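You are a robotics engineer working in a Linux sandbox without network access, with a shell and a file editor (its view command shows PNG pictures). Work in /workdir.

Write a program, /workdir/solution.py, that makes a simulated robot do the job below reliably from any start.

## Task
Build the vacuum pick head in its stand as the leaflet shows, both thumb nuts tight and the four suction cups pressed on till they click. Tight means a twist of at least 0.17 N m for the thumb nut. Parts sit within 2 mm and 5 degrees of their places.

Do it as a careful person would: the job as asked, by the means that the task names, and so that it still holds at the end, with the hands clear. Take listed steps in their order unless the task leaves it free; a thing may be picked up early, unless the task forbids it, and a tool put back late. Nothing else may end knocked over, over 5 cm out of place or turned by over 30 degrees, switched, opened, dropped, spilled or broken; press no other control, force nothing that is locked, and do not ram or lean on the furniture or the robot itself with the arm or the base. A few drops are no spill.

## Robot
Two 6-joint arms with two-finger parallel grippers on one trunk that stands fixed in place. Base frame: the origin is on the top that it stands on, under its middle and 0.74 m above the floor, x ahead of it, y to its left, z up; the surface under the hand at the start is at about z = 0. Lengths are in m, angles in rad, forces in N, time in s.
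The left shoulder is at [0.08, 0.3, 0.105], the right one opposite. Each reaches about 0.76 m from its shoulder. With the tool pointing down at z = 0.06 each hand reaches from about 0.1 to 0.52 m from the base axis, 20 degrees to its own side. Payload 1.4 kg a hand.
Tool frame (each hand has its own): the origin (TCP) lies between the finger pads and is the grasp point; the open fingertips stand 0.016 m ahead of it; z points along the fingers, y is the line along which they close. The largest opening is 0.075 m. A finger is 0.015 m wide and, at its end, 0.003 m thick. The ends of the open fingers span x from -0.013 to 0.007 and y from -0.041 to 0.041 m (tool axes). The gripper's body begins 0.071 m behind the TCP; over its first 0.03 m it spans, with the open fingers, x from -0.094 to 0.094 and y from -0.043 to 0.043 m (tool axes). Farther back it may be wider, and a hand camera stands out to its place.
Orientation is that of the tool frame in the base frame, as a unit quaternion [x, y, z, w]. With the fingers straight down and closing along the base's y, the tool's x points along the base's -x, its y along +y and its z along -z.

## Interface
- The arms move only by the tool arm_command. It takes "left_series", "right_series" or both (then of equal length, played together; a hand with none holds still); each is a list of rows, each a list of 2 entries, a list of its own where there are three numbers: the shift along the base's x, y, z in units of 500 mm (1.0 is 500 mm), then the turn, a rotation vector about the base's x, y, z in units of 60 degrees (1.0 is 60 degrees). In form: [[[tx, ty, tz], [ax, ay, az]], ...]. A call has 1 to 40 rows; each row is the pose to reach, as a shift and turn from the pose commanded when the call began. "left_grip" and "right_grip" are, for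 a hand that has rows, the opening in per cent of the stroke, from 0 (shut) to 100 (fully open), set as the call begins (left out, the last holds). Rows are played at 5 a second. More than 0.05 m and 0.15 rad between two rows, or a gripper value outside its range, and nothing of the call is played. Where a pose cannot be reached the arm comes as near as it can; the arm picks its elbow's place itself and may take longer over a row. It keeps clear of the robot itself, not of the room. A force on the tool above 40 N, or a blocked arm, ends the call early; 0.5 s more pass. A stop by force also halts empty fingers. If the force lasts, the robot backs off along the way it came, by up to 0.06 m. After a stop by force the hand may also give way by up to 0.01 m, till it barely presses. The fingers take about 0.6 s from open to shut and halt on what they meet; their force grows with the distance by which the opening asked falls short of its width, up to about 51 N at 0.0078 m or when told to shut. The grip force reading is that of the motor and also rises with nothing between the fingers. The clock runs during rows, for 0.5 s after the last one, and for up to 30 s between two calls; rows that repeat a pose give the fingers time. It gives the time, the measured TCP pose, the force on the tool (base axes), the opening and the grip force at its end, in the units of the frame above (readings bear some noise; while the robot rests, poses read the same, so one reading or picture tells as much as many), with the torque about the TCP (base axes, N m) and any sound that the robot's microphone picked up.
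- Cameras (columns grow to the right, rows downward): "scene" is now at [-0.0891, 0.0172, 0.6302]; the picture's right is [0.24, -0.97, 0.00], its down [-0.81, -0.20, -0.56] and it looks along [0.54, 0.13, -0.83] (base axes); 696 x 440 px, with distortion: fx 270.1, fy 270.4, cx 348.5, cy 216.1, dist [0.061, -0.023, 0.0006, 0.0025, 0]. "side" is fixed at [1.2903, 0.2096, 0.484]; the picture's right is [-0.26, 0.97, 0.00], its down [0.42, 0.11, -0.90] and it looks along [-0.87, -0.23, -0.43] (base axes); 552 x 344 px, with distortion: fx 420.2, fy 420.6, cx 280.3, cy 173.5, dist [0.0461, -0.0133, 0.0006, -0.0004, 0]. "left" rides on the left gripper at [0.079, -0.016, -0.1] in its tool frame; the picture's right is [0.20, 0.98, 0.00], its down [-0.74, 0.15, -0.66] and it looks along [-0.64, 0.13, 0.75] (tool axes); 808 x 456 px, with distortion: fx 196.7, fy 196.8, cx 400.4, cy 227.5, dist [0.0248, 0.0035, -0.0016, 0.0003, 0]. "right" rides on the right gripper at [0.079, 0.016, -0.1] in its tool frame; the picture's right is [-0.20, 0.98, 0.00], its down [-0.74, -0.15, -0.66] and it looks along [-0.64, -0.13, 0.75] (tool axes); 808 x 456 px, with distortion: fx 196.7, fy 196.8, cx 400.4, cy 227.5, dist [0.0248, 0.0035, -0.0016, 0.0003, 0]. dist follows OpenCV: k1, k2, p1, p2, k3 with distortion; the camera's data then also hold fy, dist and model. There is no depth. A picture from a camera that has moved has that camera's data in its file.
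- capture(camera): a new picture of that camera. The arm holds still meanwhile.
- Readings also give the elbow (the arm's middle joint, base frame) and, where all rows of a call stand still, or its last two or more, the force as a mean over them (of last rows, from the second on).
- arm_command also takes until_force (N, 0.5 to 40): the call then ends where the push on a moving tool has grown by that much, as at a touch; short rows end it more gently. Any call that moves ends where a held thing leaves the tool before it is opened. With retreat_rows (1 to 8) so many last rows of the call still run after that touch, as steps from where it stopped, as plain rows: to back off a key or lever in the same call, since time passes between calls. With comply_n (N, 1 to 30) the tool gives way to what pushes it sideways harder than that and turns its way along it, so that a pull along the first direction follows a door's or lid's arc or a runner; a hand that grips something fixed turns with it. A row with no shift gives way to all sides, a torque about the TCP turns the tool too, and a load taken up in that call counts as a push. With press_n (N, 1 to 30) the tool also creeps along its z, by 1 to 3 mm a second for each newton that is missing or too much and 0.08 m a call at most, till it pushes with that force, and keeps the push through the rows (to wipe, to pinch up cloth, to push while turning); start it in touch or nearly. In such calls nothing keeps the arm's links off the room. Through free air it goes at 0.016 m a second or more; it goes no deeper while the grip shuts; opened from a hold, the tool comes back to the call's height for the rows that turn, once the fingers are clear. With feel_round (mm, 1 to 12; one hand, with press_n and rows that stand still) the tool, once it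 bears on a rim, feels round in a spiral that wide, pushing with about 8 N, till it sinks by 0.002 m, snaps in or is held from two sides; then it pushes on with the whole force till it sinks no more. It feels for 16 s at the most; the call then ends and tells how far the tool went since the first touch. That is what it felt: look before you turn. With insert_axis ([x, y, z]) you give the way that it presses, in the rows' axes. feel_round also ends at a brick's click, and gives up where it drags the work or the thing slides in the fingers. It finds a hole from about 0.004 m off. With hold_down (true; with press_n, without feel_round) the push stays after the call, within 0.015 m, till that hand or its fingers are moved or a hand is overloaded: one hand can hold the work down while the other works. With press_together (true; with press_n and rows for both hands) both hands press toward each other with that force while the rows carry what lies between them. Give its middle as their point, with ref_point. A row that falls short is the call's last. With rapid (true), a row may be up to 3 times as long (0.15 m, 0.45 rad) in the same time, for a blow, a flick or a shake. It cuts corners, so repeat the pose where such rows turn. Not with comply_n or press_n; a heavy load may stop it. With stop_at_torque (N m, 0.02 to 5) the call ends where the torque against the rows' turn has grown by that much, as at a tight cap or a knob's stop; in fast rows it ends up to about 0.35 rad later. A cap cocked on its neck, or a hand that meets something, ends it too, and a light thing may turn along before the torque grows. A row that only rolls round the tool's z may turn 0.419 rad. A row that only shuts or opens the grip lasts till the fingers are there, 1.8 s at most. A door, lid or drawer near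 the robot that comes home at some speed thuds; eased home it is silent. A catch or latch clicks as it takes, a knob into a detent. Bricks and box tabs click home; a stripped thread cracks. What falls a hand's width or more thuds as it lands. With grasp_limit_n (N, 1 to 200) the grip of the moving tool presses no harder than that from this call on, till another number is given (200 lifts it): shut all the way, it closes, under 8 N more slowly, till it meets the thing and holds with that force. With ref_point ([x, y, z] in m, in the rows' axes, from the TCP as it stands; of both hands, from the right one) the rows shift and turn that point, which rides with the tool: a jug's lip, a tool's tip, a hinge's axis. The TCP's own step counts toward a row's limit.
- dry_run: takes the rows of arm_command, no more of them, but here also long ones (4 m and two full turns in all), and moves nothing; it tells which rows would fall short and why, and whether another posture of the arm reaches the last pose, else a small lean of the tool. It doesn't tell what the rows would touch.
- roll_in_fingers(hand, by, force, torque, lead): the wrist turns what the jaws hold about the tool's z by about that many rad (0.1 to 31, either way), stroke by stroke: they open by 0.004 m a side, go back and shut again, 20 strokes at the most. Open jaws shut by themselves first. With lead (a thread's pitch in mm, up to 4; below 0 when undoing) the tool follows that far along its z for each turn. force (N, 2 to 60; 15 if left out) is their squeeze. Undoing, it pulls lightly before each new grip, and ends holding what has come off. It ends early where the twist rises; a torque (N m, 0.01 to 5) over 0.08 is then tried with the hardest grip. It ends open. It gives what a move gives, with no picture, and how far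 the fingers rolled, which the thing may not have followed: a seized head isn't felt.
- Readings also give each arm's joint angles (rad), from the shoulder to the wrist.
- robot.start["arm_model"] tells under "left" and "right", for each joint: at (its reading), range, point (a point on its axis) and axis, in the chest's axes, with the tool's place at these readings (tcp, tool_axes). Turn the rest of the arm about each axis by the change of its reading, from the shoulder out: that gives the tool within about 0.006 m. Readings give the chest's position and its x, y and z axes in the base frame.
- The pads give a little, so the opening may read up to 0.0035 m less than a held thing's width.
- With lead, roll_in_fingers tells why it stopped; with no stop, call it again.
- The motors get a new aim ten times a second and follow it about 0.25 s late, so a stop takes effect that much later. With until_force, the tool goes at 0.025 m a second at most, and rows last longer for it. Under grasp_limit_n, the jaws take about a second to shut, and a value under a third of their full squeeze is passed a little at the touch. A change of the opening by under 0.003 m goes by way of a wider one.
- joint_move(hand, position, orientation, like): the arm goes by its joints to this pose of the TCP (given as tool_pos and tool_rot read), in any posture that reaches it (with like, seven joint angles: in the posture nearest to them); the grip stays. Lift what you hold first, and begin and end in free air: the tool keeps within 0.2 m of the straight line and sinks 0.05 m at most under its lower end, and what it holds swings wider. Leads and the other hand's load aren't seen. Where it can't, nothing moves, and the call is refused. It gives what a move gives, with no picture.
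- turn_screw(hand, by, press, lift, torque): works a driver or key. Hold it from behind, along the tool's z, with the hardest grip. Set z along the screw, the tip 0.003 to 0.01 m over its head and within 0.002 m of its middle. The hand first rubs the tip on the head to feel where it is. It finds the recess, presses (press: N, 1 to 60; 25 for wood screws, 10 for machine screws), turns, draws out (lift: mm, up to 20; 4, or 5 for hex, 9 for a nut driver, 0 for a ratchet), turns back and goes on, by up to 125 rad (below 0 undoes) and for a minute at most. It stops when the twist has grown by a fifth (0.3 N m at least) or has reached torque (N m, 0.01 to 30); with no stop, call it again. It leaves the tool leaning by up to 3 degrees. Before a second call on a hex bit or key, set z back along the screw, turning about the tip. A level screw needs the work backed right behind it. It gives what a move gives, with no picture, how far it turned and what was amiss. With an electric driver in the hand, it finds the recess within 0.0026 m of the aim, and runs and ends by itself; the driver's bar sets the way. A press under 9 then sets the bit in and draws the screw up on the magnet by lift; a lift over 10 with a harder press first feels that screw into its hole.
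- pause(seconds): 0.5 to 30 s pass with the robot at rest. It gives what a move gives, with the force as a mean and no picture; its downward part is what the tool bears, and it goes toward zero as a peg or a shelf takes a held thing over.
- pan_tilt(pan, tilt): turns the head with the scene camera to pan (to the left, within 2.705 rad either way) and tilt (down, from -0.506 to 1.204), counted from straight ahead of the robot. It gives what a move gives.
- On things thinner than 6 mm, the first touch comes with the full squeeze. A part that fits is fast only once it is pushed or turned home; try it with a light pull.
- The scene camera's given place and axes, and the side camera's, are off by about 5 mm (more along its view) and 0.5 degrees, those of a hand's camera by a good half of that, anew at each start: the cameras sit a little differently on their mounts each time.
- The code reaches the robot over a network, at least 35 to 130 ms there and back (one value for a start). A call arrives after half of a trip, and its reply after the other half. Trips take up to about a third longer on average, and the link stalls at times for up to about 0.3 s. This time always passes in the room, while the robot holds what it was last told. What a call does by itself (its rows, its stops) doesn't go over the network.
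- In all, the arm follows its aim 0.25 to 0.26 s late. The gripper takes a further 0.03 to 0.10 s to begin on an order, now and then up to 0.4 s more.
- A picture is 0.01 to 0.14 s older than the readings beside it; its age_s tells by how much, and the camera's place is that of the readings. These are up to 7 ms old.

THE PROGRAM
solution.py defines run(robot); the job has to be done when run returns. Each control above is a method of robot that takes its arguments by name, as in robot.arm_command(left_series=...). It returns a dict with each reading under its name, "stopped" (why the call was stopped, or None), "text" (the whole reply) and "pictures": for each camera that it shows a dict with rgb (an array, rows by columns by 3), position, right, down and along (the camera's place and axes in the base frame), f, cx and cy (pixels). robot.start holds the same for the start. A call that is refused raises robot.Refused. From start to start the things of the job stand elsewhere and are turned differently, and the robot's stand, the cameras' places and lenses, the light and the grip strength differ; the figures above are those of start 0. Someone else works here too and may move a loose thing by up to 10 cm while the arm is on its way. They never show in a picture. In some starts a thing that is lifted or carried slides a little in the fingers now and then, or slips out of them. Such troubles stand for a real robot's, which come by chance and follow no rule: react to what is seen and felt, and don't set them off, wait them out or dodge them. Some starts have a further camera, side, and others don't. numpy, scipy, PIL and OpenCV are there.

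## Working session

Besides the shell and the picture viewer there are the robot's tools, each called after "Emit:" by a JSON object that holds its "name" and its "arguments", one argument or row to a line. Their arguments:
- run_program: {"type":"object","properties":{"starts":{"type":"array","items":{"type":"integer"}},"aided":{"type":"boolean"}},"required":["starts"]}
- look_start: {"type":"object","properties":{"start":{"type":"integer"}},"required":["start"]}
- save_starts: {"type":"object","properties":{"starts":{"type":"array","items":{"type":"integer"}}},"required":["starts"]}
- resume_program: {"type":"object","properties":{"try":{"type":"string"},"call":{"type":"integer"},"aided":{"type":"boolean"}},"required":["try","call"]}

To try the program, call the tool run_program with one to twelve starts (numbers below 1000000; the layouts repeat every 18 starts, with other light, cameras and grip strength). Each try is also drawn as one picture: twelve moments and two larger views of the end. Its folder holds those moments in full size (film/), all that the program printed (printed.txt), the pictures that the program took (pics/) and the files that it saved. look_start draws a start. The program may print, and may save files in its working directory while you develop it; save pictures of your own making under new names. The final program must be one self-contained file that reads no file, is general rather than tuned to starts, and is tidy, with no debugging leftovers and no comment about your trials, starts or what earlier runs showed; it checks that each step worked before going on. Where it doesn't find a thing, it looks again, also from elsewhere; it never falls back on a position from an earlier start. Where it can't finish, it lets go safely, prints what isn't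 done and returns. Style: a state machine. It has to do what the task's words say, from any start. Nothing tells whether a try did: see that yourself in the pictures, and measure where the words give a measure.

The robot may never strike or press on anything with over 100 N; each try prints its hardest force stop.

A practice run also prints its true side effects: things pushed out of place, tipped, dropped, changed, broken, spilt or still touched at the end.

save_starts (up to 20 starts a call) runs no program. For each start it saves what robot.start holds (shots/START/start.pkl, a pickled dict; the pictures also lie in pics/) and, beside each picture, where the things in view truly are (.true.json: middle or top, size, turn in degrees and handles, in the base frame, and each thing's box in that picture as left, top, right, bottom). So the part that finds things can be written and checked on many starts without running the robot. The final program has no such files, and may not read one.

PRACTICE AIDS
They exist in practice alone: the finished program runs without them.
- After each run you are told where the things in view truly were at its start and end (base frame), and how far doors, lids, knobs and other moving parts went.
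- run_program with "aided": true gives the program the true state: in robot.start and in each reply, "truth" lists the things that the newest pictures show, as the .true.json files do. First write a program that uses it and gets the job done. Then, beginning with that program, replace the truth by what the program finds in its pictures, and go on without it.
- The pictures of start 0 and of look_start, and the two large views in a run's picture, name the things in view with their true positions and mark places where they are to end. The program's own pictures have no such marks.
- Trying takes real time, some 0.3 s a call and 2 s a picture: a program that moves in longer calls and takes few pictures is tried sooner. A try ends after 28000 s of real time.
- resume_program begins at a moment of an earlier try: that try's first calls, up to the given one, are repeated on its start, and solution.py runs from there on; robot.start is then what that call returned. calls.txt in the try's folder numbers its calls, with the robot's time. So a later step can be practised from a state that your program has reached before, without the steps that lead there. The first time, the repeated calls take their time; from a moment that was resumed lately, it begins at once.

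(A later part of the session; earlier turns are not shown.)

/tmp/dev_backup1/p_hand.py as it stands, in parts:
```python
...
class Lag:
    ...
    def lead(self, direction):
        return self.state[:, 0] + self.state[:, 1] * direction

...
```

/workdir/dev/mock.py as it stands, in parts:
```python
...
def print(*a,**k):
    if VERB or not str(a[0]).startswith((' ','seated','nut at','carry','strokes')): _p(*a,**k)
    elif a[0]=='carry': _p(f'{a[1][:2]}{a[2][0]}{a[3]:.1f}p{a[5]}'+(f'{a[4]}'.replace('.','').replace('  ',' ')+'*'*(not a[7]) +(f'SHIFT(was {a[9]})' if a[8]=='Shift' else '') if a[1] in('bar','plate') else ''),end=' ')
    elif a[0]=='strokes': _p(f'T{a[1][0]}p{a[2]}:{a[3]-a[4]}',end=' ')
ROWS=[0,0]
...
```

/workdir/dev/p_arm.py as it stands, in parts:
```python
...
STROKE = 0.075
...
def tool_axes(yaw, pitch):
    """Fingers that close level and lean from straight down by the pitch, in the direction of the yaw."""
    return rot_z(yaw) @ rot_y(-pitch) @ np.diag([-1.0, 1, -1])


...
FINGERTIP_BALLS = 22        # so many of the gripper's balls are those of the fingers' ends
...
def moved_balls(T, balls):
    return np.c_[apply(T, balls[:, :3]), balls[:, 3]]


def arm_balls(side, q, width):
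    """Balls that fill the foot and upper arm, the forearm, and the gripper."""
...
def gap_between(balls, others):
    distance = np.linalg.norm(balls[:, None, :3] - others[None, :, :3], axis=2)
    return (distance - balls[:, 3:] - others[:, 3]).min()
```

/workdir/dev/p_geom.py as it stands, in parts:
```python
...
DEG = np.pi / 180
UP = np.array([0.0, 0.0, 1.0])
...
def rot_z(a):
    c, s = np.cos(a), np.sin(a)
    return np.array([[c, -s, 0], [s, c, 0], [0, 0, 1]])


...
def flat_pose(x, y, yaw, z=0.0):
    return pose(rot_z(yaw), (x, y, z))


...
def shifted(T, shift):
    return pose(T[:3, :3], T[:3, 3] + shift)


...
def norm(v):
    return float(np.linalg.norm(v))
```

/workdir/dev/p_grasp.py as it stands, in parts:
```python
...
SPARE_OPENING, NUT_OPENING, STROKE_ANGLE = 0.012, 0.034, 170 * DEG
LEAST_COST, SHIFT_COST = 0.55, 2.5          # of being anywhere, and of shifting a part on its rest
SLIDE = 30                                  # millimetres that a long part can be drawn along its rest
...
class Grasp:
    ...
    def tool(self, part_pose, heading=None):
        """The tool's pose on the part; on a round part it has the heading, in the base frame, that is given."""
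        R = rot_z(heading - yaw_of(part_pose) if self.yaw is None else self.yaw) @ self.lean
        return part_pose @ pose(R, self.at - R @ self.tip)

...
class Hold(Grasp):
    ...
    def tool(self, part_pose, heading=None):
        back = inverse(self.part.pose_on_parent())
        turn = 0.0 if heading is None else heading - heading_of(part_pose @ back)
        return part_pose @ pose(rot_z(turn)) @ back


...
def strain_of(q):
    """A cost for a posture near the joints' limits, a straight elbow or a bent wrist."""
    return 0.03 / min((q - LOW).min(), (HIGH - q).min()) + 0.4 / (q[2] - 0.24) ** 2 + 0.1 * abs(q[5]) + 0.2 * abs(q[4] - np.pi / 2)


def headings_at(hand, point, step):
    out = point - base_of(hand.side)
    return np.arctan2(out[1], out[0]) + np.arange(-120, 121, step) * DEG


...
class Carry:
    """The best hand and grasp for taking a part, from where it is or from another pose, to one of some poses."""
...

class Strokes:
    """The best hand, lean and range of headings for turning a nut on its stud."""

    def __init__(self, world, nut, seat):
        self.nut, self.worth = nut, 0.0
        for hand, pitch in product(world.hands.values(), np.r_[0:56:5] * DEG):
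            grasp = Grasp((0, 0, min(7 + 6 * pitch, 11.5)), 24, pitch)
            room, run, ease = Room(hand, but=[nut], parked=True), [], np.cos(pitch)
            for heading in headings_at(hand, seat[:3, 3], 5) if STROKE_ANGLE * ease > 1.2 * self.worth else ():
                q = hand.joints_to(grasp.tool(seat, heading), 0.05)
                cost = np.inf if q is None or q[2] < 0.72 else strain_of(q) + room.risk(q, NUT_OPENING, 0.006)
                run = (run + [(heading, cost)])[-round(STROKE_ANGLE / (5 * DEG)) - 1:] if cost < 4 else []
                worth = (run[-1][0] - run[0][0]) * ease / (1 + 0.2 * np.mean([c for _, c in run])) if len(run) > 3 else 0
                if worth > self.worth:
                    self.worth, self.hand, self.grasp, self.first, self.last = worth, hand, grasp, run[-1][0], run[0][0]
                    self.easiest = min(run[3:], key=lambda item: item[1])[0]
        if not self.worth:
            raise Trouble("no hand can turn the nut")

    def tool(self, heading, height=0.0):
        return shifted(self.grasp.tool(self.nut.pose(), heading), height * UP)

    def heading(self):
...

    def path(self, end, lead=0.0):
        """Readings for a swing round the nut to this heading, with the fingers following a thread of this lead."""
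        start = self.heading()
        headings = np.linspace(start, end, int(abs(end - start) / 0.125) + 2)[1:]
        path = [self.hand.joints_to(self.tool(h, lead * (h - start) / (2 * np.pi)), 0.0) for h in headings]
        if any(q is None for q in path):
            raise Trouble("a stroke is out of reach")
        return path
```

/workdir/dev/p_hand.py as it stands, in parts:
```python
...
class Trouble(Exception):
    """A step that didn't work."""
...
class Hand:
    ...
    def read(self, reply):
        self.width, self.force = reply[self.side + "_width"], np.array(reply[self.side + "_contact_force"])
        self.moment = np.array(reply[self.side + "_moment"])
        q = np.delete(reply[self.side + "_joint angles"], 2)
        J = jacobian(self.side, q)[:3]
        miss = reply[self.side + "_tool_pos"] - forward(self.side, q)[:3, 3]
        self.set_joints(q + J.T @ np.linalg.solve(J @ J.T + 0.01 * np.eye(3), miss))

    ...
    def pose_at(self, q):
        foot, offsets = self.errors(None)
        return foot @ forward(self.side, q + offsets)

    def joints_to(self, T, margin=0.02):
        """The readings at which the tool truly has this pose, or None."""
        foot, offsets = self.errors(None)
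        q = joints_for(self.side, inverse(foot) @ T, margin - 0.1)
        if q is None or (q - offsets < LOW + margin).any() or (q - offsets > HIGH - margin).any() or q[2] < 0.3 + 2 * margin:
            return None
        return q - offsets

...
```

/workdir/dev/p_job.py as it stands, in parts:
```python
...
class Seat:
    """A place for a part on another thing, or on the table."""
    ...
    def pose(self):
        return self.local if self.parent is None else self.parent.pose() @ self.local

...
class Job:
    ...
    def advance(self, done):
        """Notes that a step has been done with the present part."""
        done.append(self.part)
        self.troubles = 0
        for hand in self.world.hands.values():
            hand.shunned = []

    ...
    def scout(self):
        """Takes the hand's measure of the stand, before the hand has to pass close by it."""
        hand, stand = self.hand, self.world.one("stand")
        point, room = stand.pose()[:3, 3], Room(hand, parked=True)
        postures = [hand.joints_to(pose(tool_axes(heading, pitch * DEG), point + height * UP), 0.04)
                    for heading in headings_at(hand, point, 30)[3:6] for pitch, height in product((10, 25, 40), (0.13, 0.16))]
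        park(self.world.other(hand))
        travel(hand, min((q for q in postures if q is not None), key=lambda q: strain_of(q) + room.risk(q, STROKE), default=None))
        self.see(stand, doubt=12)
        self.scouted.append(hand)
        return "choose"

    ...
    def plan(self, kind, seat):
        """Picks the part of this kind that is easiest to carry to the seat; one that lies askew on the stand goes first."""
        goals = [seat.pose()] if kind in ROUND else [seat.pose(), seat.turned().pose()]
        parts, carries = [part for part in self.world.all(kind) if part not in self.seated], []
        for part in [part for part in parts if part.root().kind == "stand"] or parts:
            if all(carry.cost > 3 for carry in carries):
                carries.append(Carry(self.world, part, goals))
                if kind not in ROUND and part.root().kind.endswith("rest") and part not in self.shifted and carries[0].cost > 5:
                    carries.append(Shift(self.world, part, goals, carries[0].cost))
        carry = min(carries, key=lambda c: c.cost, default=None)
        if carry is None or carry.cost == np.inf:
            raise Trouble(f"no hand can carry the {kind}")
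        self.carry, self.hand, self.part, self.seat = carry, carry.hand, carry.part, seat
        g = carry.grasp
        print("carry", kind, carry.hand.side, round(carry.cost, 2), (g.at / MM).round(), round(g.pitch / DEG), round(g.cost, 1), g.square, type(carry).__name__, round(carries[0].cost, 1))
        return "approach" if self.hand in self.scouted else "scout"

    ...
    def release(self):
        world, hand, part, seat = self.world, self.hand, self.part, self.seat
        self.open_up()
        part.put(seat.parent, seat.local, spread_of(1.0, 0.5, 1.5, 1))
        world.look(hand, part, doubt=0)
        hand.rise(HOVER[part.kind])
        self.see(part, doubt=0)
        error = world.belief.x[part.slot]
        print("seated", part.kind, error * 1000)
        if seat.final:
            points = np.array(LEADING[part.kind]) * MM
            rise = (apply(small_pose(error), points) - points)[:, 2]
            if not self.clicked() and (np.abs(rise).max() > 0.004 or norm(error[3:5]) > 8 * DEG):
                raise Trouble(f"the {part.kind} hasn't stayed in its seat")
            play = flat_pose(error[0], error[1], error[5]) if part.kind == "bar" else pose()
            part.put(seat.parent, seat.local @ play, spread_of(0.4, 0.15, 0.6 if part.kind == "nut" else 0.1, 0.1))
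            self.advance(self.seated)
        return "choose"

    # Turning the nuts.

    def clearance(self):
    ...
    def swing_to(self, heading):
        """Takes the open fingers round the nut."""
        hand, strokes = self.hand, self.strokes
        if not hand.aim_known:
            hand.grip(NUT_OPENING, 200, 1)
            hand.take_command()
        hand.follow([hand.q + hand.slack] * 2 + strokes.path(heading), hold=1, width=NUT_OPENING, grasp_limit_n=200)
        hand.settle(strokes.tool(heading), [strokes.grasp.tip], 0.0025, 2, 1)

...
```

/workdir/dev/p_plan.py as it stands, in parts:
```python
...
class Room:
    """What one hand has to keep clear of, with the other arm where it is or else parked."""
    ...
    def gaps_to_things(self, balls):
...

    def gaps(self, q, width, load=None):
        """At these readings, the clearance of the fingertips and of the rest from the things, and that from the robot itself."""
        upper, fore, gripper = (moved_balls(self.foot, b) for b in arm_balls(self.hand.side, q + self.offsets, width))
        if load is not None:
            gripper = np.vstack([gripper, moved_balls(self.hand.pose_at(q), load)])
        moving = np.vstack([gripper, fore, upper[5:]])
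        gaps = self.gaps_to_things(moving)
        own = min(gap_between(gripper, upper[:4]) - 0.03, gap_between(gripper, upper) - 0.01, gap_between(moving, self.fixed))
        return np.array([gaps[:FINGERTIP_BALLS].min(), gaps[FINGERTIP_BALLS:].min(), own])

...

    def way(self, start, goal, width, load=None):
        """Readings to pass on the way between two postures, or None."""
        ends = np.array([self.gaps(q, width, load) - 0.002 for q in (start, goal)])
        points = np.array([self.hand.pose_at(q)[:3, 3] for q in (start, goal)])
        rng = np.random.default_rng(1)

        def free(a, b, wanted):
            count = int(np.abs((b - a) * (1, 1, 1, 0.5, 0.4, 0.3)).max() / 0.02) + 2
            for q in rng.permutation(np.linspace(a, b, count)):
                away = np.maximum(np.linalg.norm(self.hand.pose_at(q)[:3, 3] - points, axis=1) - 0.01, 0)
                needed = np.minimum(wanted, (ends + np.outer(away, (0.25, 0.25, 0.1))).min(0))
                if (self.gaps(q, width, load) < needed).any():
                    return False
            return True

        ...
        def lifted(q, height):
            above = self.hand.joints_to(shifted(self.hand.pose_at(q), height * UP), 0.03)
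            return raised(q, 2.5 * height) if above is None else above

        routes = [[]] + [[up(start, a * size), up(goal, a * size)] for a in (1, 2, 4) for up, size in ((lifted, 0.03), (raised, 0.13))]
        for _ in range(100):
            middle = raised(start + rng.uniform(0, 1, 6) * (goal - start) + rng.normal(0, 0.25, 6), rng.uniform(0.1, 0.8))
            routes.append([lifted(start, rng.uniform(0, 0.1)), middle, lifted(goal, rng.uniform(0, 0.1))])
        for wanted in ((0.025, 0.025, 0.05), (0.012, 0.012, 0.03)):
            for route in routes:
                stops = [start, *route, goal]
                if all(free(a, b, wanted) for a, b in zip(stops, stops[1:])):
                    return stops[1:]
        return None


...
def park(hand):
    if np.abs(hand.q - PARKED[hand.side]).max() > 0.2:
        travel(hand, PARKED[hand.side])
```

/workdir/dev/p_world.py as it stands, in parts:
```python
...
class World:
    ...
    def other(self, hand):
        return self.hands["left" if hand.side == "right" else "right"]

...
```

```bash
cd /workdir/dev; cat > ed.py <<'E'
def sub(f,a,b,n=1):
    s=open(f).read();assert s.count(a)>=1,(f,a);assert n==0 or s.count(a)==n,(f,a,s.count(a));open(f,'w').write(s.replace(a,b))
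def between(f,a,b,new):
    s=open(f).read();assert s.count(a)==1,(f,a,s.count(a));i=s.index(a);j=s.index(b,i+1) if b else len(s);open(f,'w').write(s[:i]+new+s[j:])
E
python3 - <<'E'
from ed import *
between('p_plan.py',"    def gaps(self, q","    def way(",'''    def gaps(self, q, width, load=None, sway=0.0):
        """At these readings, the clearance of the fingertips and of the rest from the things, from the robot and from the shoulder.

        The gripper may sway by the given angle about its fingertips."""
        upper, fore, gripper = (moved_balls(self.foot, b) for b in arm_balls(self.hand.side, q + self.offsets, width))
        gripper[:, 3] += sway * np.linalg.norm(gripper[:, :3] - gripper[:2, :3].mean(0), axis=1)
        if load is not None:
            gripper = np.vstack([gripper, moved_balls(self.hand.pose_at(q), load)])
        moving = np.vstack([gripper, fore, upper[5:]])
        gaps = self.gaps_to_things(moving)
        own = min(gap_between(gripper, upper), gap_between(moving, self.fixed))
        return np.array([gaps[:FINGERTIP_BALLS].min(), gaps[FINGERTIP_BALLS:].min(), own, gap_between(gripper, upper[:4])])

    def risk(self, q, width, sway=0.0):
        """A cost for how narrow things are at these readings, and for postures like those that have failed."""
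        tips, rest, own, shoulder = self.gaps(q, width, sway=sway)
        if min(tips, rest) < 0.0005 or own < 0.012:
            return np.inf
        failed = sum(2 * np.exp(-(norm(q - other) / 0.35) ** 2) for other in self.hand.shunned)
        return 0.002 / (tips + 0.001) + 0.008 / (rest + 0.003) + 4 * np.exp(-min(own, shoulder - 0.028) / 0.015) + failed

''')
sub('p_plan.py',"(0.25, 0.25, 0.1)","(0.25, 0.25, 0.1, 0.1)")
sub('p_plan.py',"((0.025, 0.025, 0.05), (0.012, 0.012, 0.03))","((0.025, 0.025, 0.05, 0.065), (0.012, 0.012, 0.03, 0.05))")
sub('p_grasp.py',"room.risk(q, NUT_OPENING, 0.006)","room.risk(q, 0.028, 0.05)")
sub('p_grasp.py','''    def path(self, end, lead=0.0):
        """Readings for a swing round the nut to this heading, with the fingers following a thread of this lead."""
        start = self.heading()
        headings = np.linspace(start, end, int(abs(end - start) / 0.125) + 2)[1:]
        path = [self.hand.joints_to(self.tool(h, lead * (h - start) / (2 * np.pi)), 0.0) for h in headings]
''','''    def path(self, end, lead=0.0, lift=0.0):
        """Readings for a swing round the nut to this heading, following a thread of this lead or else lifted on the way."""
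        start = self.heading()
        headings = np.linspace(start, end, int(abs(end - start) / 0.125) + 2)
        tools = [self.tool(h, lift + lead * (h - start) / (2 * np.pi)) for h in headings]
        path = [self.hand.joints_to(tool, 0.0) for tool in (tools + [self.tool(end)] if lift else tools[1:])]
''')
sub('p_job.py',"[hand.q + hand.slack] * 2 + strokes.path(heading)","[hand.q + hand.slack] * 2 + strokes.path(heading, lift=strokes.lift)")
sub('p_grasp.py','''            raise Trouble("no hand can turn the nut")
''','''            raise Trouble("no hand can turn the nut")
        room = Room(self.hand, but=[nut], parked=True)
        postures = (self.hand.joints_to(self.grasp.tool(seat, h)) for h in np.linspace(self.last, self.first, 12))
        self.lift = np.clip(0.016 - min(room.gaps(q, NUT_OPENING)[1] for q in postures if q is not None), 0.003, 0.01)
''')
between('p_job.py',"        point, room = stand.pose()[:3, 3], Room(hand, parked=True)","        park(self.world.other(hand))",'''        point, room = stand.pose()[:3, 3], Room(hand, parked=True)
        for back in (0, 0.1, 0.2):
            postures = [hand.joints_to(pose(tool_axes(heading, pitch * DEG), point + height * UP - back * rot_z(heading)[:, 0]), 0.04)
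                        for heading in headings_at(hand, point, 30)[3:6] for pitch, height in product((10, 25, 40), (0.13, 0.16))]
            postures = [q for q in postures if q is not None and room.risk(q, STROKE) < 2]
            if postures:
                break
''')
sub('p_job.py',"min((q for q in postures if q is not None), key=lambda q: strain_of(q) + room.risk(q, STROKE), default=None)","min(postures, key=lambda q: strain_of(q) + room.risk(q, STROKE), default=None)")
sub('p_job.py','''        carry = min(carries, key=lambda c: c.cost, default=None)
''','''        carry = min(carries, key=lambda c: c.cost, default=None)
        if carry is not None and kind in ("nut", "cup") and carry.cost > 5 and carry.part not in self.shifted:
            relay = Relay(self.world, carry.part, goals, carry.cost)
            if relay.cost < carry.cost:
                carry, seat = relay, Seat(None, relay.stop)
''')
sub('p_job.py','''            self.advance(self.seated)
        return "choose"
''','''            self.advance(self.seated)
        elif isinstance(self.carry, Relay):
            self.shifted.append(part)
        return "choose"
''')
sub('p_grasp.py','''class Strokes:''','''class Relay(Carry):
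    """The best way to set a part down on a free spot of the table, from where it is easy to carry on."""

    def __init__(self, world, part, goals, limit):
        self.part, self.cost = part, limit
        spots = np.mgrid[0.16:0.4:0.04, -0.16:0.3:0.04, :1, :1].reshape(4, -1).T
        spots = spots[Room(world.hands["left"], but=[part]).gaps_to_things(spots + (0, 0, 0.05, 0)) > 0.045]
        for x, y, *_ in sorted(spots, key=lambda spot: norm(spot[:2] - (0.24, 0.5 * part.pose()[1, 3])))[:24:3]:
            stop = flat_pose(x, y, 0)
            after = Carry(world, part, goals, stop, self.cost - RELAY_COST).cost + RELAY_COST
            first = Carry(world, part, [stop], limit=self.cost - after + 2 * LEAST_COST)
            if first.cost + after - 2 * LEAST_COST < self.cost - 0.01:
                self.cost, self.stop = first.cost + after - 2 * LEAST_COST, stop
                self.hand, self.grasp, self.heading = first.hand, first.grasp, first.heading


class Strokes:''')
sub('p_grasp.py',"LEAST_COST, SHIFT_COST = 0.55, 2.5          # of being anywhere, and of shifting a part on its rest","LEAST_COST, SHIFT_COST, RELAY_COST = 0.55, 2.5, 1.0     # of being anywhere, of shifting a part on its rest and of setting it down")
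sub('mock.py',"if a[1] in('bar','plate') else '')","if a[1] in('bar','plate') else 'RELAY'*(a[8]=='Relay'))")
sub('mock.py',"f'T{a[1][0]}p{a[2]}:{a[3]-a[4]}'","f'T{a[1][0]}p{a[2]}:{a[3]-a[4]}^{JOB.strokes.lift*1000:.0f}'")
E
(OMP_NUM_THREADS=1 python3 mock.py 0 11 9 14 16 3 > /tmp/m1.txt 2>&1 &) ; OMP_NUM_THREADS=1 python3 mock.py 2 7 1 6 10 15; sleep 5; cat /tmp/m1.txt
```

```text
2: bal4.7p50[0 0 5] bal4.7p50[0 0 5] stl1.7p20 stl1.9p20 stl2.0p25 stl1.9p20 pll6.4p56[20 0 3] nul1.8p10 Tlp10:170^3 nur5.7p45RELAY nur5.7p45RELAY nul2.1p15 Tlp10:170^3 Tlp10:170^3 cul1.7p15 cul1.8p15 cul1.8p10 cul1.6p10 END finish cpu107 move877 looks168
7: bal4.7p25[20 4 5]* bal4.7p25[20 4 5]* stl1.7p30 stl1.8p25 stl1.8p15 stl1.6p15 pll2.5p35[0 0 3] nur3.7p50 nur3.7p50 Tlp5:170^3 nul4.4p-25 Tlp5:170^3 Tlp5:170^3 cul1.6p10 cul1.7p10 cul1.7p10 cul2.1p10 END finish cpu65 move897 looks156
1: bar7.9p59[40 0 10] bar7.9p59[40 0 10] stl2.5p45 stl2.5p45 stl2.3p45 stl2.2p40 stl2.2p35 pll10.9p53[92 0 3]*SHIFT(was inf) pll6.0p53[55 0 3] nul2.2p25 Tlp20:160^3 nul4.3p45 Tlp45:30^10 Tlp20:160^3 cul2.9p50 cul2.6p45 cul2.5p40 cul2.1p35 END finish cpu91 move1109 looks163
6: bar8.9p65[48 0 8] bar8.9p65[48 0 8] stl2.5p50 stl2.5p50 stl2.3p45 stl2.2p40 stl2.1p30 pll5.6p53[44 0 3] nul2.2p25 Tlp20:160^3 nul4.1p45 Tlp45:30^10 Tlp20:160^3 cul2.8p50 cul2.6p45 cul2.5p40 cul2.5p35 END finish cpu83 move1100 looks159
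10: bar8.3p62[48 0 5] bar8.3p62[48 0 5] stl2.7p45 stl2.7p45 stl2.5p40 stl2.3p40 stl2.1p30 pll9.6p50[92 0 3]*SHIFT(was inf) pll4.5p53[20 0 3] nul2.1p30 Tlp20:160^3 nul4.0p45 Tlp45:30^10 Tlp20:160^3 cul2.8p50 cul2.6p45 cul2.5p40 cul2.2p35 END finish cpu72 move1113 looks163
15: bal4.1p50[0 0 5] bal4.1p50[0 0 5] stl1.9p25 stl2.1p20 stl2.0p15 stl1.8p20 pll2.6p35[0 0 3] nul1.8p10 Tlp10:170^3 nul3.0p30 Tlp10:170^3 Tlp10:170^3 cul1.7p15 cul1.8p15 cul1.8p10 cul1.8p10 END finish cpu28 move825 looks156
0: bal12.8p59[78 0 8]*SHIFT(was 13.0) bal12.8p59[78 0 8]*SHIFT(was 13.0) bal8.1p59[48 0 8] stl2.5p45 stl2.3p40 stl2.2p40 stl2.2p30 pll7.3p50[25 1 0]* nul2.1p25 Tlp20:160^3 nul4.1p45 Tlp45:30^10 Tlp20:160^3 cul2.8p50 cul2.5p45 cul2.4p40 cul2.3p35 END finish cpu70 move1102 looks162
11: bal10.8p56[20 -4 5]* bal10.8p56[20 -4 5]* stl2.2p35 stl2.1p35 stl2.1p30 stl2.3p20 pll3.5p50[20 0 3] nul2.1p10 Tlp10:170^3 nul3.0p40 Tlp35:90^7 Tlp10:170^3 cul2.4p35 cul2.2p30 cul2.1p25 cul1.9p20 END finish cpu48 move867 looks156
9: bal1.2p10[0 0 5] bal1.2p10[0 0 5] str1.9p25 str1.9p25 str1.9p20 str1.9p15 str1.6p10 pll2.1p10[0 0 3] nur1.8p10 Tlp5:170^3 nul3.2p40 Tlp5:170^3 Tlp5:170^3 cur2.3p25 cur2.6p20 cur2.9p-10 cur2.6p-10 END finish cpu47 move900 looks157
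14: bal1.2p10[0 0 5] bal1.2p10[0 0 5] str1.9p25 str1.9p25 str1.9p25 str1.8p20 str1.6p15 pll3.6p5[-32  0  3] nul2.7p30 Tlp5:170^3 nur4.9p-25 Tlp5:170^3 Tlp5:170^3 cul2.1p20 cur2.0p20 cur1.9p15 cur1.8p10 END finish cpu60 move887 looks156
16: bal13.8p65[92 0 8]SHIFT(was 13.8) bal13.8p65[92 0 8]SHIFT(was 13.8) bar9.3p65[48 0 8] bar9.3p65[48 0 8] stl2.2p35 stl2.1p35 stl2.0p35 stl1.8p30 pll2.9p40[0 0 3] nul1.9p10 Tlp10:170^3 nul3.0p40 Tlp35:90^7 Tlp10:170^3 cul2.4p35 cul2.3p30 cul2.2p30 cul2.0p20 END finish cpu82 move907 looks161
3: bal3.2p45[0 0 5] bal3.2p45[0 0 5] stl1.7p20 stl1.9p20 stl2.0p25 stl1.9p20 pll2.7p30[0 0 3] nul2.2p0 Tlp10:170^3 nul2.5p10 Tlp10:170^3 Tlp10:170^3 cul1.8p15 cul1.8p15 cul1.8p10 cul1.6p10 END finish cpu41 move829 looks156
```

Emit:
{"name": "run_program", "arguments": {
  "starts": [180,181,182,186,187,191,193,194,183,189],
  "aided": true
}}

```text
start 180: the program ran to its end; ended at 2140 s after 1221 calls; force stops 0; side effects: none; picture: runs/025_start180/film.png
truly, at the start (base frame, m): vacuum bar middle [0.77, 0.018, 0.045], turned -180.0 degrees; keeper plate middle [0.71, 0.205, 0.018], turned -144.0 degrees; cup stem middle [0.291, -0.096, 0.036], turned -160.0 degrees; cup stem middle [0.244, -0.113, 0.036], turned -160.0 degrees; cup stem middle [0.197, -0.13, 0.036], turned -160.0 degrees; cup stem middle [0.15, -0.147, 0.036], turned -160.0 degrees; suction cup middle [0.274, 0.011, 0.021], turned -167.0 degrees; suction cup middle [0.226, -0.001, 0.021], turned -167.0 degrees; suction cup middle [0.177, -0.012, 0.021], turned -167.0 degrees; suction cup middle [0.128, -0.023, 0.021], turned -167.0 degrees; thumb nut middle [0.312, 0.145, 0.008], turned -114.0 degrees; thumb nut middle [0.208, 0.099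, 0.008], turned -52.0 degrees; stem block middle [0.221, -0.121, 0.01], turned -160.0 degrees; leaflet middle [0.595, -0.322, 0.133], turned 180.0 degrees; peg board middle [0.201, -0.006, 0.008], turned -167.0 degrees; plate rest middle [0.71, 0.205, 0.007], turned -144.0 degrees
truly, at the end (base frame, m): vacuum bar middle [0.52, 0.055, 0.056], turned -180.0 degrees; keeper plate middle [0.519, 0.056, 0.075], turned 180.0 degrees; cup stem middle [0.472, 0.055, 0.083], turned -123.0 degrees; cup stem middle [0.504, 0.055, 0.083], turned -124.0 degrees; cup stem middle [0.536, 0.055, 0.083], turned -113.0 degrees; cup stem middle [0.567, 0.055, 0.082], turned -101.0 degrees; suction cup middle [0.309, -0.02, 0.011], turned 163.0 degrees; suction cup middle [0.226, -0.002, 0.021], turned -167.0 degrees; suction cup middle [0.178, -0.013, 0.021], turned -167.0 degrees; suction cup middle [0.129, -0.069, 0.011], turned -118.0 degrees; thumb nut middle [0.432, 0.055, 0.087], turned -142.0 degrees; thumb nut middle [0.608, 0.055, 0.087], turned -134.0 degrees; stem block middle [0.221, -0.121, 0.01], turned -160.0 degrees; peg board middle [0.202, -0.007, 0.008], turned -167.0 degrees; leaflet middle [0.595, -0.322, 0.133], turned 180.0 degrees
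insert: the cup doesn't go into its seat
insert: the cup doesn't go into its seat
insert: the cup doesn't go into its seat
release: the cup isn't where it was thought to be
insert: the cup doesn't go into its seat
insert: the cup doesn't go into its seat
release: the cup isn't where it was thought to be
approach: the cup isn't where it was thought to be
approach: the cup isn't where it was thought to be
approach: the cup isn't where it was thought to be
Not done: 4 cup to fit
=== END None #1221 t2140 real4973

start 181: the program ran to its end; ended at 2356 s after 1106 calls; force stops 0; side effects: none; picture: runs/025_start181/film.png
truly, at the start (base frame, m): vacuum bar middle [0.727, -0.02, 0.045], turned -165.0 degrees; keeper plate middle [0.807, 0.17, 0.018], turned -160.0 degrees; cup stem middle [0.254, -0.093, 0.036], turned -150.0 degrees; cup stem middle [0.211, -0.118, 0.036], turned -150.0 degrees; cup stem middle [0.167, -0.143, 0.036], turned -150.0 degrees; cup stem middle [0.124, -0.168, 0.036], turned -150.0 degrees; suction cup middle [0.335, 0.034, 0.021], turned -173.0 degrees; suction cup middle [0.285, 0.027, 0.021], turned -173.0 degrees; suction cup middle [0.236, 0.021, 0.021], turned -173.0 degrees; suction cup middle [0.186, 0.014, 0.021], turned -173.0 degrees; thumb nut middle [0.291, 0.145, 0.008], turned -79.0 degrees; thumb nut middle [0.244, 0.209, 0.008], turned -55.0 degrees; leaflet middle [0.621, -0.266, 0.133], turned 174.0 degrees; peg board middle [0.26, 0.024, 0.008], turned -173.0 degrees; stem block middle [0.189, -0.13, 0.01], turned -150.0 degrees; plate rest middle [0.807, 0.17, 0.007], turned -160.0 degrees
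truly, at the end (base frame, m): vacuum bar middle [0.52, 0.055, 0.056], turned 180.0 degrees; keeper plate middle [0.521, 0.055, 0.075], turned -180.0 degrees; cup stem middle [0.473, 0.055, 0.083], turned -105.0 degrees; cup stem middle [0.505, 0.055, 0.083], turned -109.0 degrees; cup stem middle [0.537, 0.055, 0.083], turned -101.0 degrees; cup stem middle [0.568, 0.055, 0.082], turned -93.0 degrees; suction cup middle [0.473, 0.055, 0.114], turned -149.0 degrees; suction cup middle [0.505, 0.055, 0.114], turned -151.0 degrees; suction cup middle [0.537, 0.055, 0.114], turned -141.0 degrees; suction cup middle [0.568, 0.055, 0.114], turned -130.0 degrees; thumb nut middle [0.608, 0.055, 0.087], turned -147.0 degrees; thumb nut middle [0.432, 0.055, 0.087], turned -119.0 degrees; stem block middle [0.188, -0.13, 0.01], turned -150.0 degrees; peg board middle [0.261, 0.025, 0.008], turned -173.0 degrees; leaflet middle [0.621, -0.266, 0.133], turned 174.0 degrees
tighten: stopped in row 9 (left hand): the held thing left the tool; the commanded pose is now the measured one
tighten: stopped in row 23 (left hand): the held thing left the tool; the commanded pose is now the measured one
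tighten: stopped in row 22 (left hand): the held thing left the tool; the commanded pose is now the measured one
tighten: stopped in row 11 (left hand): the held thing left the tool; the commanded pose is now the measured one
reach_nut: the nut isn't where it was thought to be
reach_nut: the nut isn't where it was thought to be
reach_nut: the nut isn't where it was thought to be
reach_nut: the nut isn't where it was thought to be
leave_nut: the nut isn't where it was thought to be
=== END None #1106 t2356 real5172

start 182: the program ran to its end; ended at 1622 s after 662 calls; force stops 0; side effects: none; picture: runs/025_start182/film.png
truly, at the start (base frame, m): vacuum bar middle [0.7, 0.446, 0.045], turned -152.0 degrees; keeper plate middle [0.6, 0.55, 0.018], turned -97.0 degrees; cup stem middle [0.368, 0.058, 0.036], turned -120.0 degrees; cup stem middle [0.343, 0.014, 0.036], turned -120.0 degrees; cup stem middle [0.318, -0.029, 0.036], turned -120.0 degrees; cup stem middle [0.293, -0.072, 0.036], turned -120.0 degrees; suction cup middle [0.31, 0.102, 0.021], turned -137.0 degrees; suction cup middle [0.274, 0.067, 0.021], turned -137.0 degrees; suction cup middle [0.237, 0.033, 0.021], turned -137.0 degrees; suction cup middle [0.201, -0.001, 0.021], turned -137.0 degrees; thumb nut middle [0.122, 0.228, 0.008], turned -36.0 degrees; thumb nut middle [0.137, -0.027, 0.008], turned -67.0 degrees; peg board middle [0.255, 0.05, 0.008], turned -137.0 degrees; stem block middle [0.331, -0.007, 0.01], turned -120.0 degrees; plate rest middle [0.6, 0.55, 0.007], turned -97.0 degrees; bar rest middle [0.7, 0.446, 0.017], turned -152.0 degrees
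truly, at the end (base frame, m): vacuum bar middle [0.4, 0.265, 0.056], turned -135.0 degrees; keeper plate middle [0.4, 0.266, 0.075], turned -135.0 degrees; cup stem middle [0.366, 0.232, 0.083], turned -43.0 degrees; cup stem middle [0.388, 0.254, 0.083], turned -33.0 degrees; cup stem middle [0.411, 0.277, 0.083], turned -32.0 degrees; cup stem middle [0.434, 0.299, 0.082], turned -61.0 degrees; suction cup middle [0.366, 0.232, 0.114], turned -61.0 degrees; suction cup middle [0.388, 0.254, 0.114], turned -57.0 degrees; suction cup middle [0.411, 0.277, 0.114], turned -43.0 degrees; suction cup middle [0.434, 0.299, 0.114], turned -71.0 degrees; thumb nut middle [0.462, 0.327, 0.087], turned 34.0 degrees; thumb nut middle [0.338, 0.203, 0.087], turned -27.0 degrees; stem block middle [0.33, -0.007, 0.01], turned -120.0 degrees; peg board middle [0.255, 0.053, 0.008], turned -137.0 degrees
approach: the arm can't get there
tighten: the fingers don't hold the part as they should
reach_nut: the nut isn't where it was thought to be
reach_nut: the nut isn't where it was thought to be
reach_nut: the nut isn't where it was thought to be
reach_nut: the nut isn't where it was thought to be
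reach_nut: the nut isn't where it was thought to be
reach_nut: the nut isn't where it was thought to be
=== END None #662 t1622 real3419

start 186: the program ran to its end; ended at 115 s after 54 calls; force stops 0; side effects: none; picture: runs/025_start186/film.png
truly, at the start (base frame, m): vacuum bar middle [0.785, -0.073, 0.045], turned -171.0 degrees; keeper plate middle [0.772, 0.158, 0.018], turned 162.0 degrees; cup stem middle [0.355, -0.044, 0.036], turned -167.0 degrees; cup stem middle [0.306, -0.055, 0.036], turned -167.0 degrees; cup stem middle [0.257, -0.066, 0.036], turned -167.0 degrees; cup stem middle [0.208, -0.077, 0.036], turned -167.0 degrees; suction cup middle [0.254, 0.023, 0.021], turned 179.0 degrees; suction cup middle [0.204, 0.024, 0.021], turned 179.0 degrees; suction cup middle [0.154, 0.025, 0.021], turned 179.0 degrees; suction cup middle [0.104, 0.026, 0.021], turned 179.0 degrees; thumb nut middle [0.232, 0.154, 0.008], turned -84.0 degrees; thumb nut middle [0.203, 0.079, 0.008], turned -92.0 degrees; leaflet middle [0.623, -0.299, 0.133], turned 169.0 degrees; peg board middle [0.179, 0.025, 0.008], turned 179.0 degrees; stem block middle [0.282, -0.061, 0.01], turned -167.0 degrees; plate rest middle [0.772, 0.158, 0.007], turned 162.0 degrees
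truly, at the end (base frame, m): vacuum bar middle [0.483, 0.143, 0.018], turned 174.0 degrees; keeper plate middle [0.772, 0.158, 0.018], turned 162.0 degrees; cup stem middle [0.355, -0.044, 0.036], turned -167.0 degrees; cup stem middle [0.306, -0.055, 0.036], turned -167.0 degrees; cup stem middle [0.257, -0.066, 0.036], turned -167.0 degrees; cup stem middle [0.208, -0.077, 0.036], turned -167.0 degrees; suction cup middle [0.254, 0.023, 0.021], turned 179.0 degrees; suction cup middle [0.204, 0.024, 0.021], turned 179.0 degrees; suction cup middle [0.154, 0.025, 0.021], turned 179.0 degrees; suction cup middle [0.104, 0.026, 0.021], turned 179.0 degrees; thumb nut middle [0.232, 0.154, 0.008], turned -84.0 degrees; thumb nut middle [0.203, 0.079, 0.008], turned -92.0 degrees; stem block middle [0.282, -0.061, 0.01], turned -167.0 degrees; peg board middle [0.179, 0.025, 0.008], turned 179.0 degrees; leaflet middle [0.623, -0.299, 0.133], turned 169.0 degrees
insert: the bar isn't where it was thought to be
recover: the bar isn't where it was thought to be
bring: the bar can't be brought to its seat as it is held
bring: the bar can't be brought to its seat as it is held
bring: the bar can't be brought to its seat as it is held
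bring: the bar can't be brought to its seat as it is held
bring: the bar can't be brought to its seat as it is held
bring: the bar can't be brought to its seat as it is held
bring: the bar can't be brought to its seat as it is held
bring: the bar can't be brought to its seat as it is held
Not done: 1 bar to fit, 4 stem to fit, 1 plate to fit, 2 nut to fit, 4 cup to fit, 2 nut to tighten
=== END None #54 t115 real293

start 187: the program ran to its end; ended at 789 s after 324 calls; force stops 0; side effects: none; picture: runs/025_start187/film.png
truly, at the start (base frame, m): vacuum bar middle [0.623, 0.506, 0.045], turned -111.0 degrees; keeper plate middle [0.513, 0.629, 0.018], turned -154.0 degrees; cup stem middle [0.269, 0.042, 0.036], turned -151.0 degrees; cup stem middle [0.225, 0.018, 0.036], turned -151.0 degrees; cup stem middle [0.181, -0.006, 0.036], turned -151.0 degrees; cup stem middle [0.137, -0.03, 0.036], turned -151.0 degrees; suction cup middle [0.19, 0.16, 0.021], turned -138.0 degrees; suction cup middle [0.153, 0.126, 0.021], turned -138.0 degrees; suction cup middle [0.116, 0.093, 0.021], turned -138.0 degrees; suction cup middle [0.079, 0.059, 0.021], turned -138.0 degrees; thumb nut middle [0.094, 0.189, 0.008], turned -72.0 degrees; thumb nut middle [-0.013, 0.222, 0.008], turned -52.0 degrees; leaflet middle [0.453, 0.014, 0.133], turned -135.0 degrees; stem block middle [0.203, 0.006, 0.01], turned -151.0 degrees; bar rest middle [0.623, 0.506, 0.017], turned -111.0 degrees; peg board middle [0.135, 0.109, 0.008], turned -138.0 degrees
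truly, at the end (base frame, m): vacuum bar middle [0.329, 0.336, 0.056], turned -135.0 degrees; keeper plate middle [0.329, 0.335, 0.075], turned -135.0 degrees; cup stem middle [0.296, 0.302, 0.083], turned -60.0 degrees; cup stem middle [0.318, 0.325, 0.083], turned 24.0 degrees; cup stem middle [0.34, 0.347, 0.083], turned -54.0 degrees; cup stem middle [0.363, 0.369, 0.083], turned -63.0 degrees; suction cup middle [0.19, 0.16, 0.021], turned -138.0 degrees; suction cup middle [0.153, 0.126, 0.021], turned -138.0 degrees; suction cup middle [0.116, 0.093, 0.021], turned -138.0 degrees; suction cup middle [0.079, 0.059, 0.021], turned -138.0 degrees; thumb nut middle [0.094, 0.189, 0.008], turned -72.0 degrees; thumb nut middle [-0.013, 0.222, 0.008], turned -52.0 degrees; stem block middle [0.203, 0.007, 0.01], turned -151.0 degrees; leaflet middle [0.453, 0.014, 0.133], turned -135.0 degrees
approach: the arm can't get there
approach: the arm can't get there
approach: the arm can't get there
approach: the arm can't get there
approach: the arm can't get there
approach: the arm can't get there
approach: the arm can't get there
approach: the arm can't get there
approach: the arm can't get there
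approach: the arm can't get there
Not done: 2 nut to fit, 4 cup to fit, 2 nut to tighten
=== END None #324 t790 real1481

start 191: the program ran to its end; ended at 1310 s after 647 calls; force stops 0; side effects: none; picture: runs/025_start191/film.png
truly, at the start (base frame, m): vacuum bar middle [0.739, 0.022, 0.045], turned 144.0 degrees; keeper plate middle [0.694, 0.201, 0.018], turned 148.0 degrees; cup stem middle [0.209, -0.094, 0.036], turned 174.0 degrees; cup stem middle [0.16, -0.089, 0.036], turned 174.0 degrees; cup stem middle [0.11, -0.084, 0.036], turned 174.0 degrees; cup stem middle [0.06, -0.079, 0.036], turned 174.0 degrees; suction cup middle [0.333, -0.004, 0.021], turned 156.0 degrees; suction cup middle [0.288, 0.017, 0.021], turned 156.0 degrees; suction cup middle [0.242, 0.037, 0.021], turned 156.0 degrees; suction cup middle [0.197, 0.058, 0.021], turned 156.0 degrees; thumb nut middle [0.223, 0.239, 0.008], turned -129.0 degrees; thumb nut middle [0.11, 0.071, 0.008], turned -122.0 degrees; leaflet middle [0.528, -0.225, 0.133], turned -177.0 degrees; peg board middle [0.265, 0.027, 0.008], turned 156.0 degrees; plate rest middle [0.694, 0.201, 0.007], turned 148.0 degrees; stem block middle [0.135, -0.086, 0.01], turned 174.0 degrees
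truly, at the end (base frame, m): vacuum bar middle [0.47, 0.105, 0.056], turned 180.0 degrees; keeper plate middle [0.469, 0.105, 0.075], turned 180.0 degrees; cup stem middle [0.517, 0.105, 0.082], turned -124.0 degrees; cup stem middle [0.485, 0.105, 0.083], turned -124.0 degrees; cup stem middle [0.454, 0.105, 0.083], turned -109.0 degrees; cup stem middle [0.422, 0.105, 0.083], turned -83.0 degrees; suction cup middle [0.517, 0.105, 0.114], turned 170.0 degrees; suction cup middle [0.485, 0.105, 0.114], turned 172.0 degrees; suction cup middle [0.454, 0.105, 0.114], turned -176.0 degrees; suction cup middle [0.422, 0.105, 0.114], turned -172.0 degrees; thumb nut middle [0.558, 0.105, 0.087], turned 99.0 degrees; thumb nut middle [0.382, 0.105, 0.087], turned -47.0 degrees; stem block middle [0.135, -0.086, 0.01], turned 174.0 degrees; leaflet middle [0.528, -0.225, 0.133], turned -177.0 degrees; peg board middle [0.265, 0.027, 0.008], turned 155.0 degrees
=== END None #647 t1310 real3181

start 193: the program ran to its end; ended at 1391 s after 665 calls; force stops 0; side effects: none; picture: runs/025_start193/film.png
truly, at the start (base frame, m): vacuum bar middle [0.364, 0.275, 0.045], turned -92.0 degrees; keeper plate middle [0.203, 0.397, 0.018], turned -77.0 degrees; cup stem middle [0.344, -0.183, 0.036], turned -104.0 degrees; cup stem middle [0.332, -0.231, 0.036], turned -104.0 degrees; cup stem middle [0.319, -0.28, 0.036], turned -104.0 degrees; cup stem middle [0.307, -0.328, 0.036], turned -104.0 degrees; suction cup middle [0.232, -0.136, 0.021], turned -94.0 degrees; suction cup middle [0.228, -0.185, 0.021], turned -94.0 degrees; suction cup middle [0.224, -0.235, 0.021], turned -94.0 degrees; suction cup middle [0.22, -0.285, 0.021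], turned -94.0 degrees; thumb nut middle [0.097, -0.138, 0.008], turned 13.0 degrees; thumb nut middle [0.031, -0.143, 0.008], turned 9.0 degrees; bar rest middle [0.364, 0.275, 0.017], turned -92.0 degrees; stem block middle [0.325, -0.255, 0.01], turned -104.0 degrees; peg board middle [0.226, -0.21, 0.008], turned -94.0 degrees; plate rest middle [0.203, 0.397, 0.007], turned -77.0 degrees
truly, at the end (base frame, m): vacuum bar middle [0.195, 0.07, 0.056], turned 90.0 degrees; keeper plate middle [0.194, 0.07, 0.075], turned 90.0 degrees; cup stem middle [0.194, 0.023, 0.083], turned -37.0 degrees; cup stem middle [0.195, 0.054, 0.083], turned -30.0 degrees; cup stem middle [0.195, 0.086, 0.083], turned -8.0 degrees; cup stem middle [0.195, 0.118, 0.082], turned -76.0 degrees; suction cup middle [0.194, 0.023, 0.114], turned -10.0 degrees; suction cup middle [0.195, 0.054, 0.114], turned -109.0 degrees; suction cup middle [0.195, 0.086, 0.114], turned -133.0 degrees; suction cup middle [0.195, 0.118, 0.114], turned -117.0 degrees; thumb nut middle [0.195, 0.158, 0.087], turned -130.0 degrees; thumb nut middle [0.195, -0.018, 0.087], turned 80.0 degrees; peg board middle [0.228, -0.21, 0.008], turned -94.0 degrees; stem block middle [0.326, -0.256, 0.01], turned -104.0 degrees; plate rest middle [0.203, 0.397, 0.007], turned -77.0 degrees
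leave_nut: the nut isn't where it was thought to be
tighten: stopped in row 12 (left hand): the held thing left the tool; the commanded pose is now the measured one
=== END None #665 t1391 real3189

start 194: the program ran to its end; ended at 1002 s after 385 calls; force stops 0; side effects: none; picture: runs/025_start194/film.png
truly, at the start (base frame, m): vacuum bar middle [0.347, 0.26, 0.045], turned -65.0 degrees; keeper plate middle [0.162, 0.366, 0.018], turned -96.0 degrees; cup stem middle [0.345, -0.126, 0.036], turned -74.0 degrees; cup stem middle [0.359, -0.174, 0.036], turned -74.0 degrees; cup stem middle [0.373, -0.222, 0.036], turned -74.0 degrees; cup stem middle [0.387, -0.27, 0.036], turned -74.0 degrees; suction cup middle [0.264, -0.13, 0.021], turned -96.0 degrees; suction cup middle [0.259, -0.179, 0.021], turned -96.0 degrees; suction cup middle [0.255, -0.229, 0.021], turned -96.0 degrees; suction cup middle [0.25, -0.279, 0.021], turned -96.0 degrees; thumb nut middle [0.085, -0.177, 0.008], turned 4.0 degrees; thumb nut middle [0.169, -0.29, 0.008], turned 1.0 degrees; bar rest middle [0.347, 0.26, 0.017], turned -65.0 degrees; stem block middle [0.366, -0.198, 0.01], turned -74.0 degrees; peg board middle [0.257, -0.204, 0.008], turned -96.0 degrees; plate rest middle [0.162, 0.366, 0.007], turned -96.0 degrees
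truly, at the end (base frame, m): vacuum bar middle [0.195, 0.07, 0.056], turned -90.0 degrees; keeper plate middle [0.195, 0.069, 0.075], turned 90.0 degrees; cup stem middle [0.195, 0.022, 0.083], turned -18.0 degrees; cup stem middle [0.195, 0.054, 0.083], turned -8.0 degrees; cup stem middle [0.195, 0.085, 0.083], turned -7.0 degrees; cup stem middle [0.195, 0.117, 0.083], turned -17.0 degrees; suction cup middle [0.264, -0.13, 0.021], turned -96.0 degrees; suction cup middle [0.259, -0.179, 0.021], turned -96.0 degrees; suction cup middle [0.255, -0.229, 0.021], turned -96.0 degrees; suction cup middle [0.25, -0.279, 0.021], turned -96.0 degrees; thumb nut middle [0.072, -0.244, 0.008], turned 14.0 degrees; thumb nut middle [0.169, -0.29, 0.008], turned 1.0 degrees; peg board middle [0.257, -0.204, 0.008], turned -96.0 degrees; stem block middle [0.366, -0.198, 0.01], turned -74.0 degrees; plate rest middle [0.162, 0.366, 0.007], turned -96.0 degrees
approach: the arm can't get there
approach: the nut isn't where it was thought to be
approach: the nut isn't where it was thought to be
approach: the nut isn't where it was thought to be
approach: the nut isn't where it was thought to be
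approach: the nut isn't where it was thought to be
approach: the nut isn't where it was thought to be
approach: the nut isn't where it was thought to be
approach: the arm can't get there
approach: the nut isn't where it was thought to be
Not done: 2 nut to fit, 4 cup to fit, 2 nut to tighten
=== END None #385 t1002 real1733

start 183: the program ran to its end; ended at 1303 s after 708 calls; force stops 0; side effects: none; picture: runs/025_start183/film.png
truly, at the start (base frame, m): vacuum bar middle [0.654, 0.398, 0.045], turned -149.0 degrees; keeper plate middle [0.521, 0.525, 0.018], turned -113.0 degrees; cup stem middle [0.388, 0.082, 0.036], turned -118.0 degrees; cup stem middle [0.365, 0.038, 0.036], turned -118.0 degrees; cup stem middle [0.341, -0.006, 0.036], turned -118.0 degrees; cup stem middle [0.318, -0.051, 0.036], turned -118.0 degrees; suction cup middle [0.27, 0.085, 0.021], turned -141.0 degrees; suction cup middle [0.231, 0.053, 0.021], turned -141.0 degrees; suction cup middle [0.193, 0.021, 0.021], turned -141.0 degrees; suction cup middle [0.154, -0.01, 0.021], turned -141.0 degrees; thumb nut middle [0.13, 0.152, 0.008], turned -64.0 degrees; thumb nut middle [0.048, 0.134, 0.008], turned -30.0 degrees; plate rest middle [0.521, 0.525, 0.007], turned -113.0 degrees; bar rest middle [0.654, 0.398, 0.017], turned -149.0 degrees; stem block middle [0.353, 0.016, 0.01], turned -118.0 degrees; leaflet middle [0.639, 0.064, 0.133], turned -135.0 degrees
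truly, at the end (base frame, m): vacuum bar middle [0.4, 0.265, 0.056], turned -135.0 degrees; keeper plate middle [0.399, 0.266, 0.075], turned -135.0 degrees; cup stem middle [0.366, 0.232, 0.083], turned -47.0 degrees; cup stem middle [0.389, 0.254, 0.083], turned -34.0 degrees; cup stem middle [0.411, 0.277, 0.083], turned -43.0 degrees; cup stem middle [0.433, 0.299, 0.083], turned -86.0 degrees; suction cup middle [0.366, 0.232, 0.114], turned -58.0 degrees; suction cup middle [0.389, 0.254, 0.114], turned -52.0 degrees; suction cup middle [0.411, 0.277, 0.114], turned -40.0 degrees; suction cup middle [0.433, 0.299, 0.114], turned -66.0 degrees; thumb nut middle [0.462, 0.327, 0.087], turned -125.0 degrees; thumb nut middle [0.337, 0.203, 0.088], turned 41.0 degrees; peg board middle [0.21, 0.039, 0.008], turned -140.0 degrees; stem block middle [0.353, 0.016, 0.01], turned -118.0 degrees
insert: the stem doesn't go into its seat
=== END None #708 t1303 real3039

start 189: the program ran to its end; ended at 986 s after 379 calls; force stops 0; side effects: none; picture: runs/025_start189/film.png
truly, at the start (base frame, m): vacuum bar middle [0.377, 0.284, 0.045], turned -91.0 degrees; keeper plate middle [0.233, 0.31, 0.018], turned -93.0 degrees; cup stem middle [0.298, -0.146, 0.036], turned -81.0 degrees; cup stem middle [0.306, -0.196, 0.036], turned -81.0 degrees; cup stem middle [0.315, -0.245, 0.036], turned -81.0 degrees; cup stem middle [0.323, -0.294, 0.036], turned -81.0 degrees; suction cup middle [0.23, -0.203, 0.021], turned -101.0 degrees; suction cup middle [0.221, -0.252, 0.021], turned -101.0 degrees; suction cup middle [0.211, -0.301, 0.021], turned -101.0 degrees; suction cup middle [0.202, -0.35, 0.021], turned -101.0 degrees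; thumb nut middle [0.136, -0.106, 0.008], turned 31.0 degrees; thumb nut middle [0.03, -0.183, 0.008], turned 2.0 degrees; bar rest middle [0.377, 0.284, 0.017], turned -91.0 degrees; stem block middle [0.31, -0.22, 0.01], turned -81.0 degrees; plate rest middle [0.233, 0.31, 0.007], turned -93.0 degrees; peg board middle [0.216, -0.277, 0.008], turned -101.0 degrees
truly, at the end (base frame, m): vacuum bar middle [0.195, 0.07, 0.056], turned 90.0 degrees; keeper plate middle [0.195, 0.07, 0.075], turned 90.0 degrees; cup stem middle [0.195, 0.023, 0.083], turned -26.0 degrees; cup stem middle [0.195, 0.054, 0.083], turned -5.0 degrees; cup stem middle [0.195, 0.086, 0.083], turned -52.0 degrees; cup stem middle [0.195, 0.118, 0.083], turned -52.0 degrees; suction cup middle [0.23, -0.203, 0.021], turned -101.0 degrees; suction cup middle [0.221, -0.252, 0.021], turned -101.0 degrees; suction cup middle [0.211, -0.301, 0.021], turned -101.0 degrees; suction cup middle [0.202, -0.35, 0.021], turned -101.0 degrees; thumb nut middle [0.195, -0.018, 0.087], turned -164.0 degrees; thumb nut middle [0.03, -0.183, 0.008], turned 2.0 degrees; peg board middle [0.216, -0.277, 0.008], turned -101.0 degrees; stem block middle [0.31, -0.22, 0.01], turned -81.0 degrees; plate rest middle [0.233, 0.31, 0.007], turned -93.0 degrees; leaflet middle [0.546, -0.041, 0.133], turned -88.0 degrees
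approach: the arm can't get there
approach: the arm can't get there
approach: the arm can't get there
approach: the arm can't get there
approach: the arm can't get there
approach: the arm can't get there
approach: the arm can't get there
approach: the arm can't get there
approach: the arm can't get there
approach: the arm can't get there
Not done: 1 nut to fit, 4 cup to fit, 2 nut to tighten
=== END None #379 t986 real1969
```

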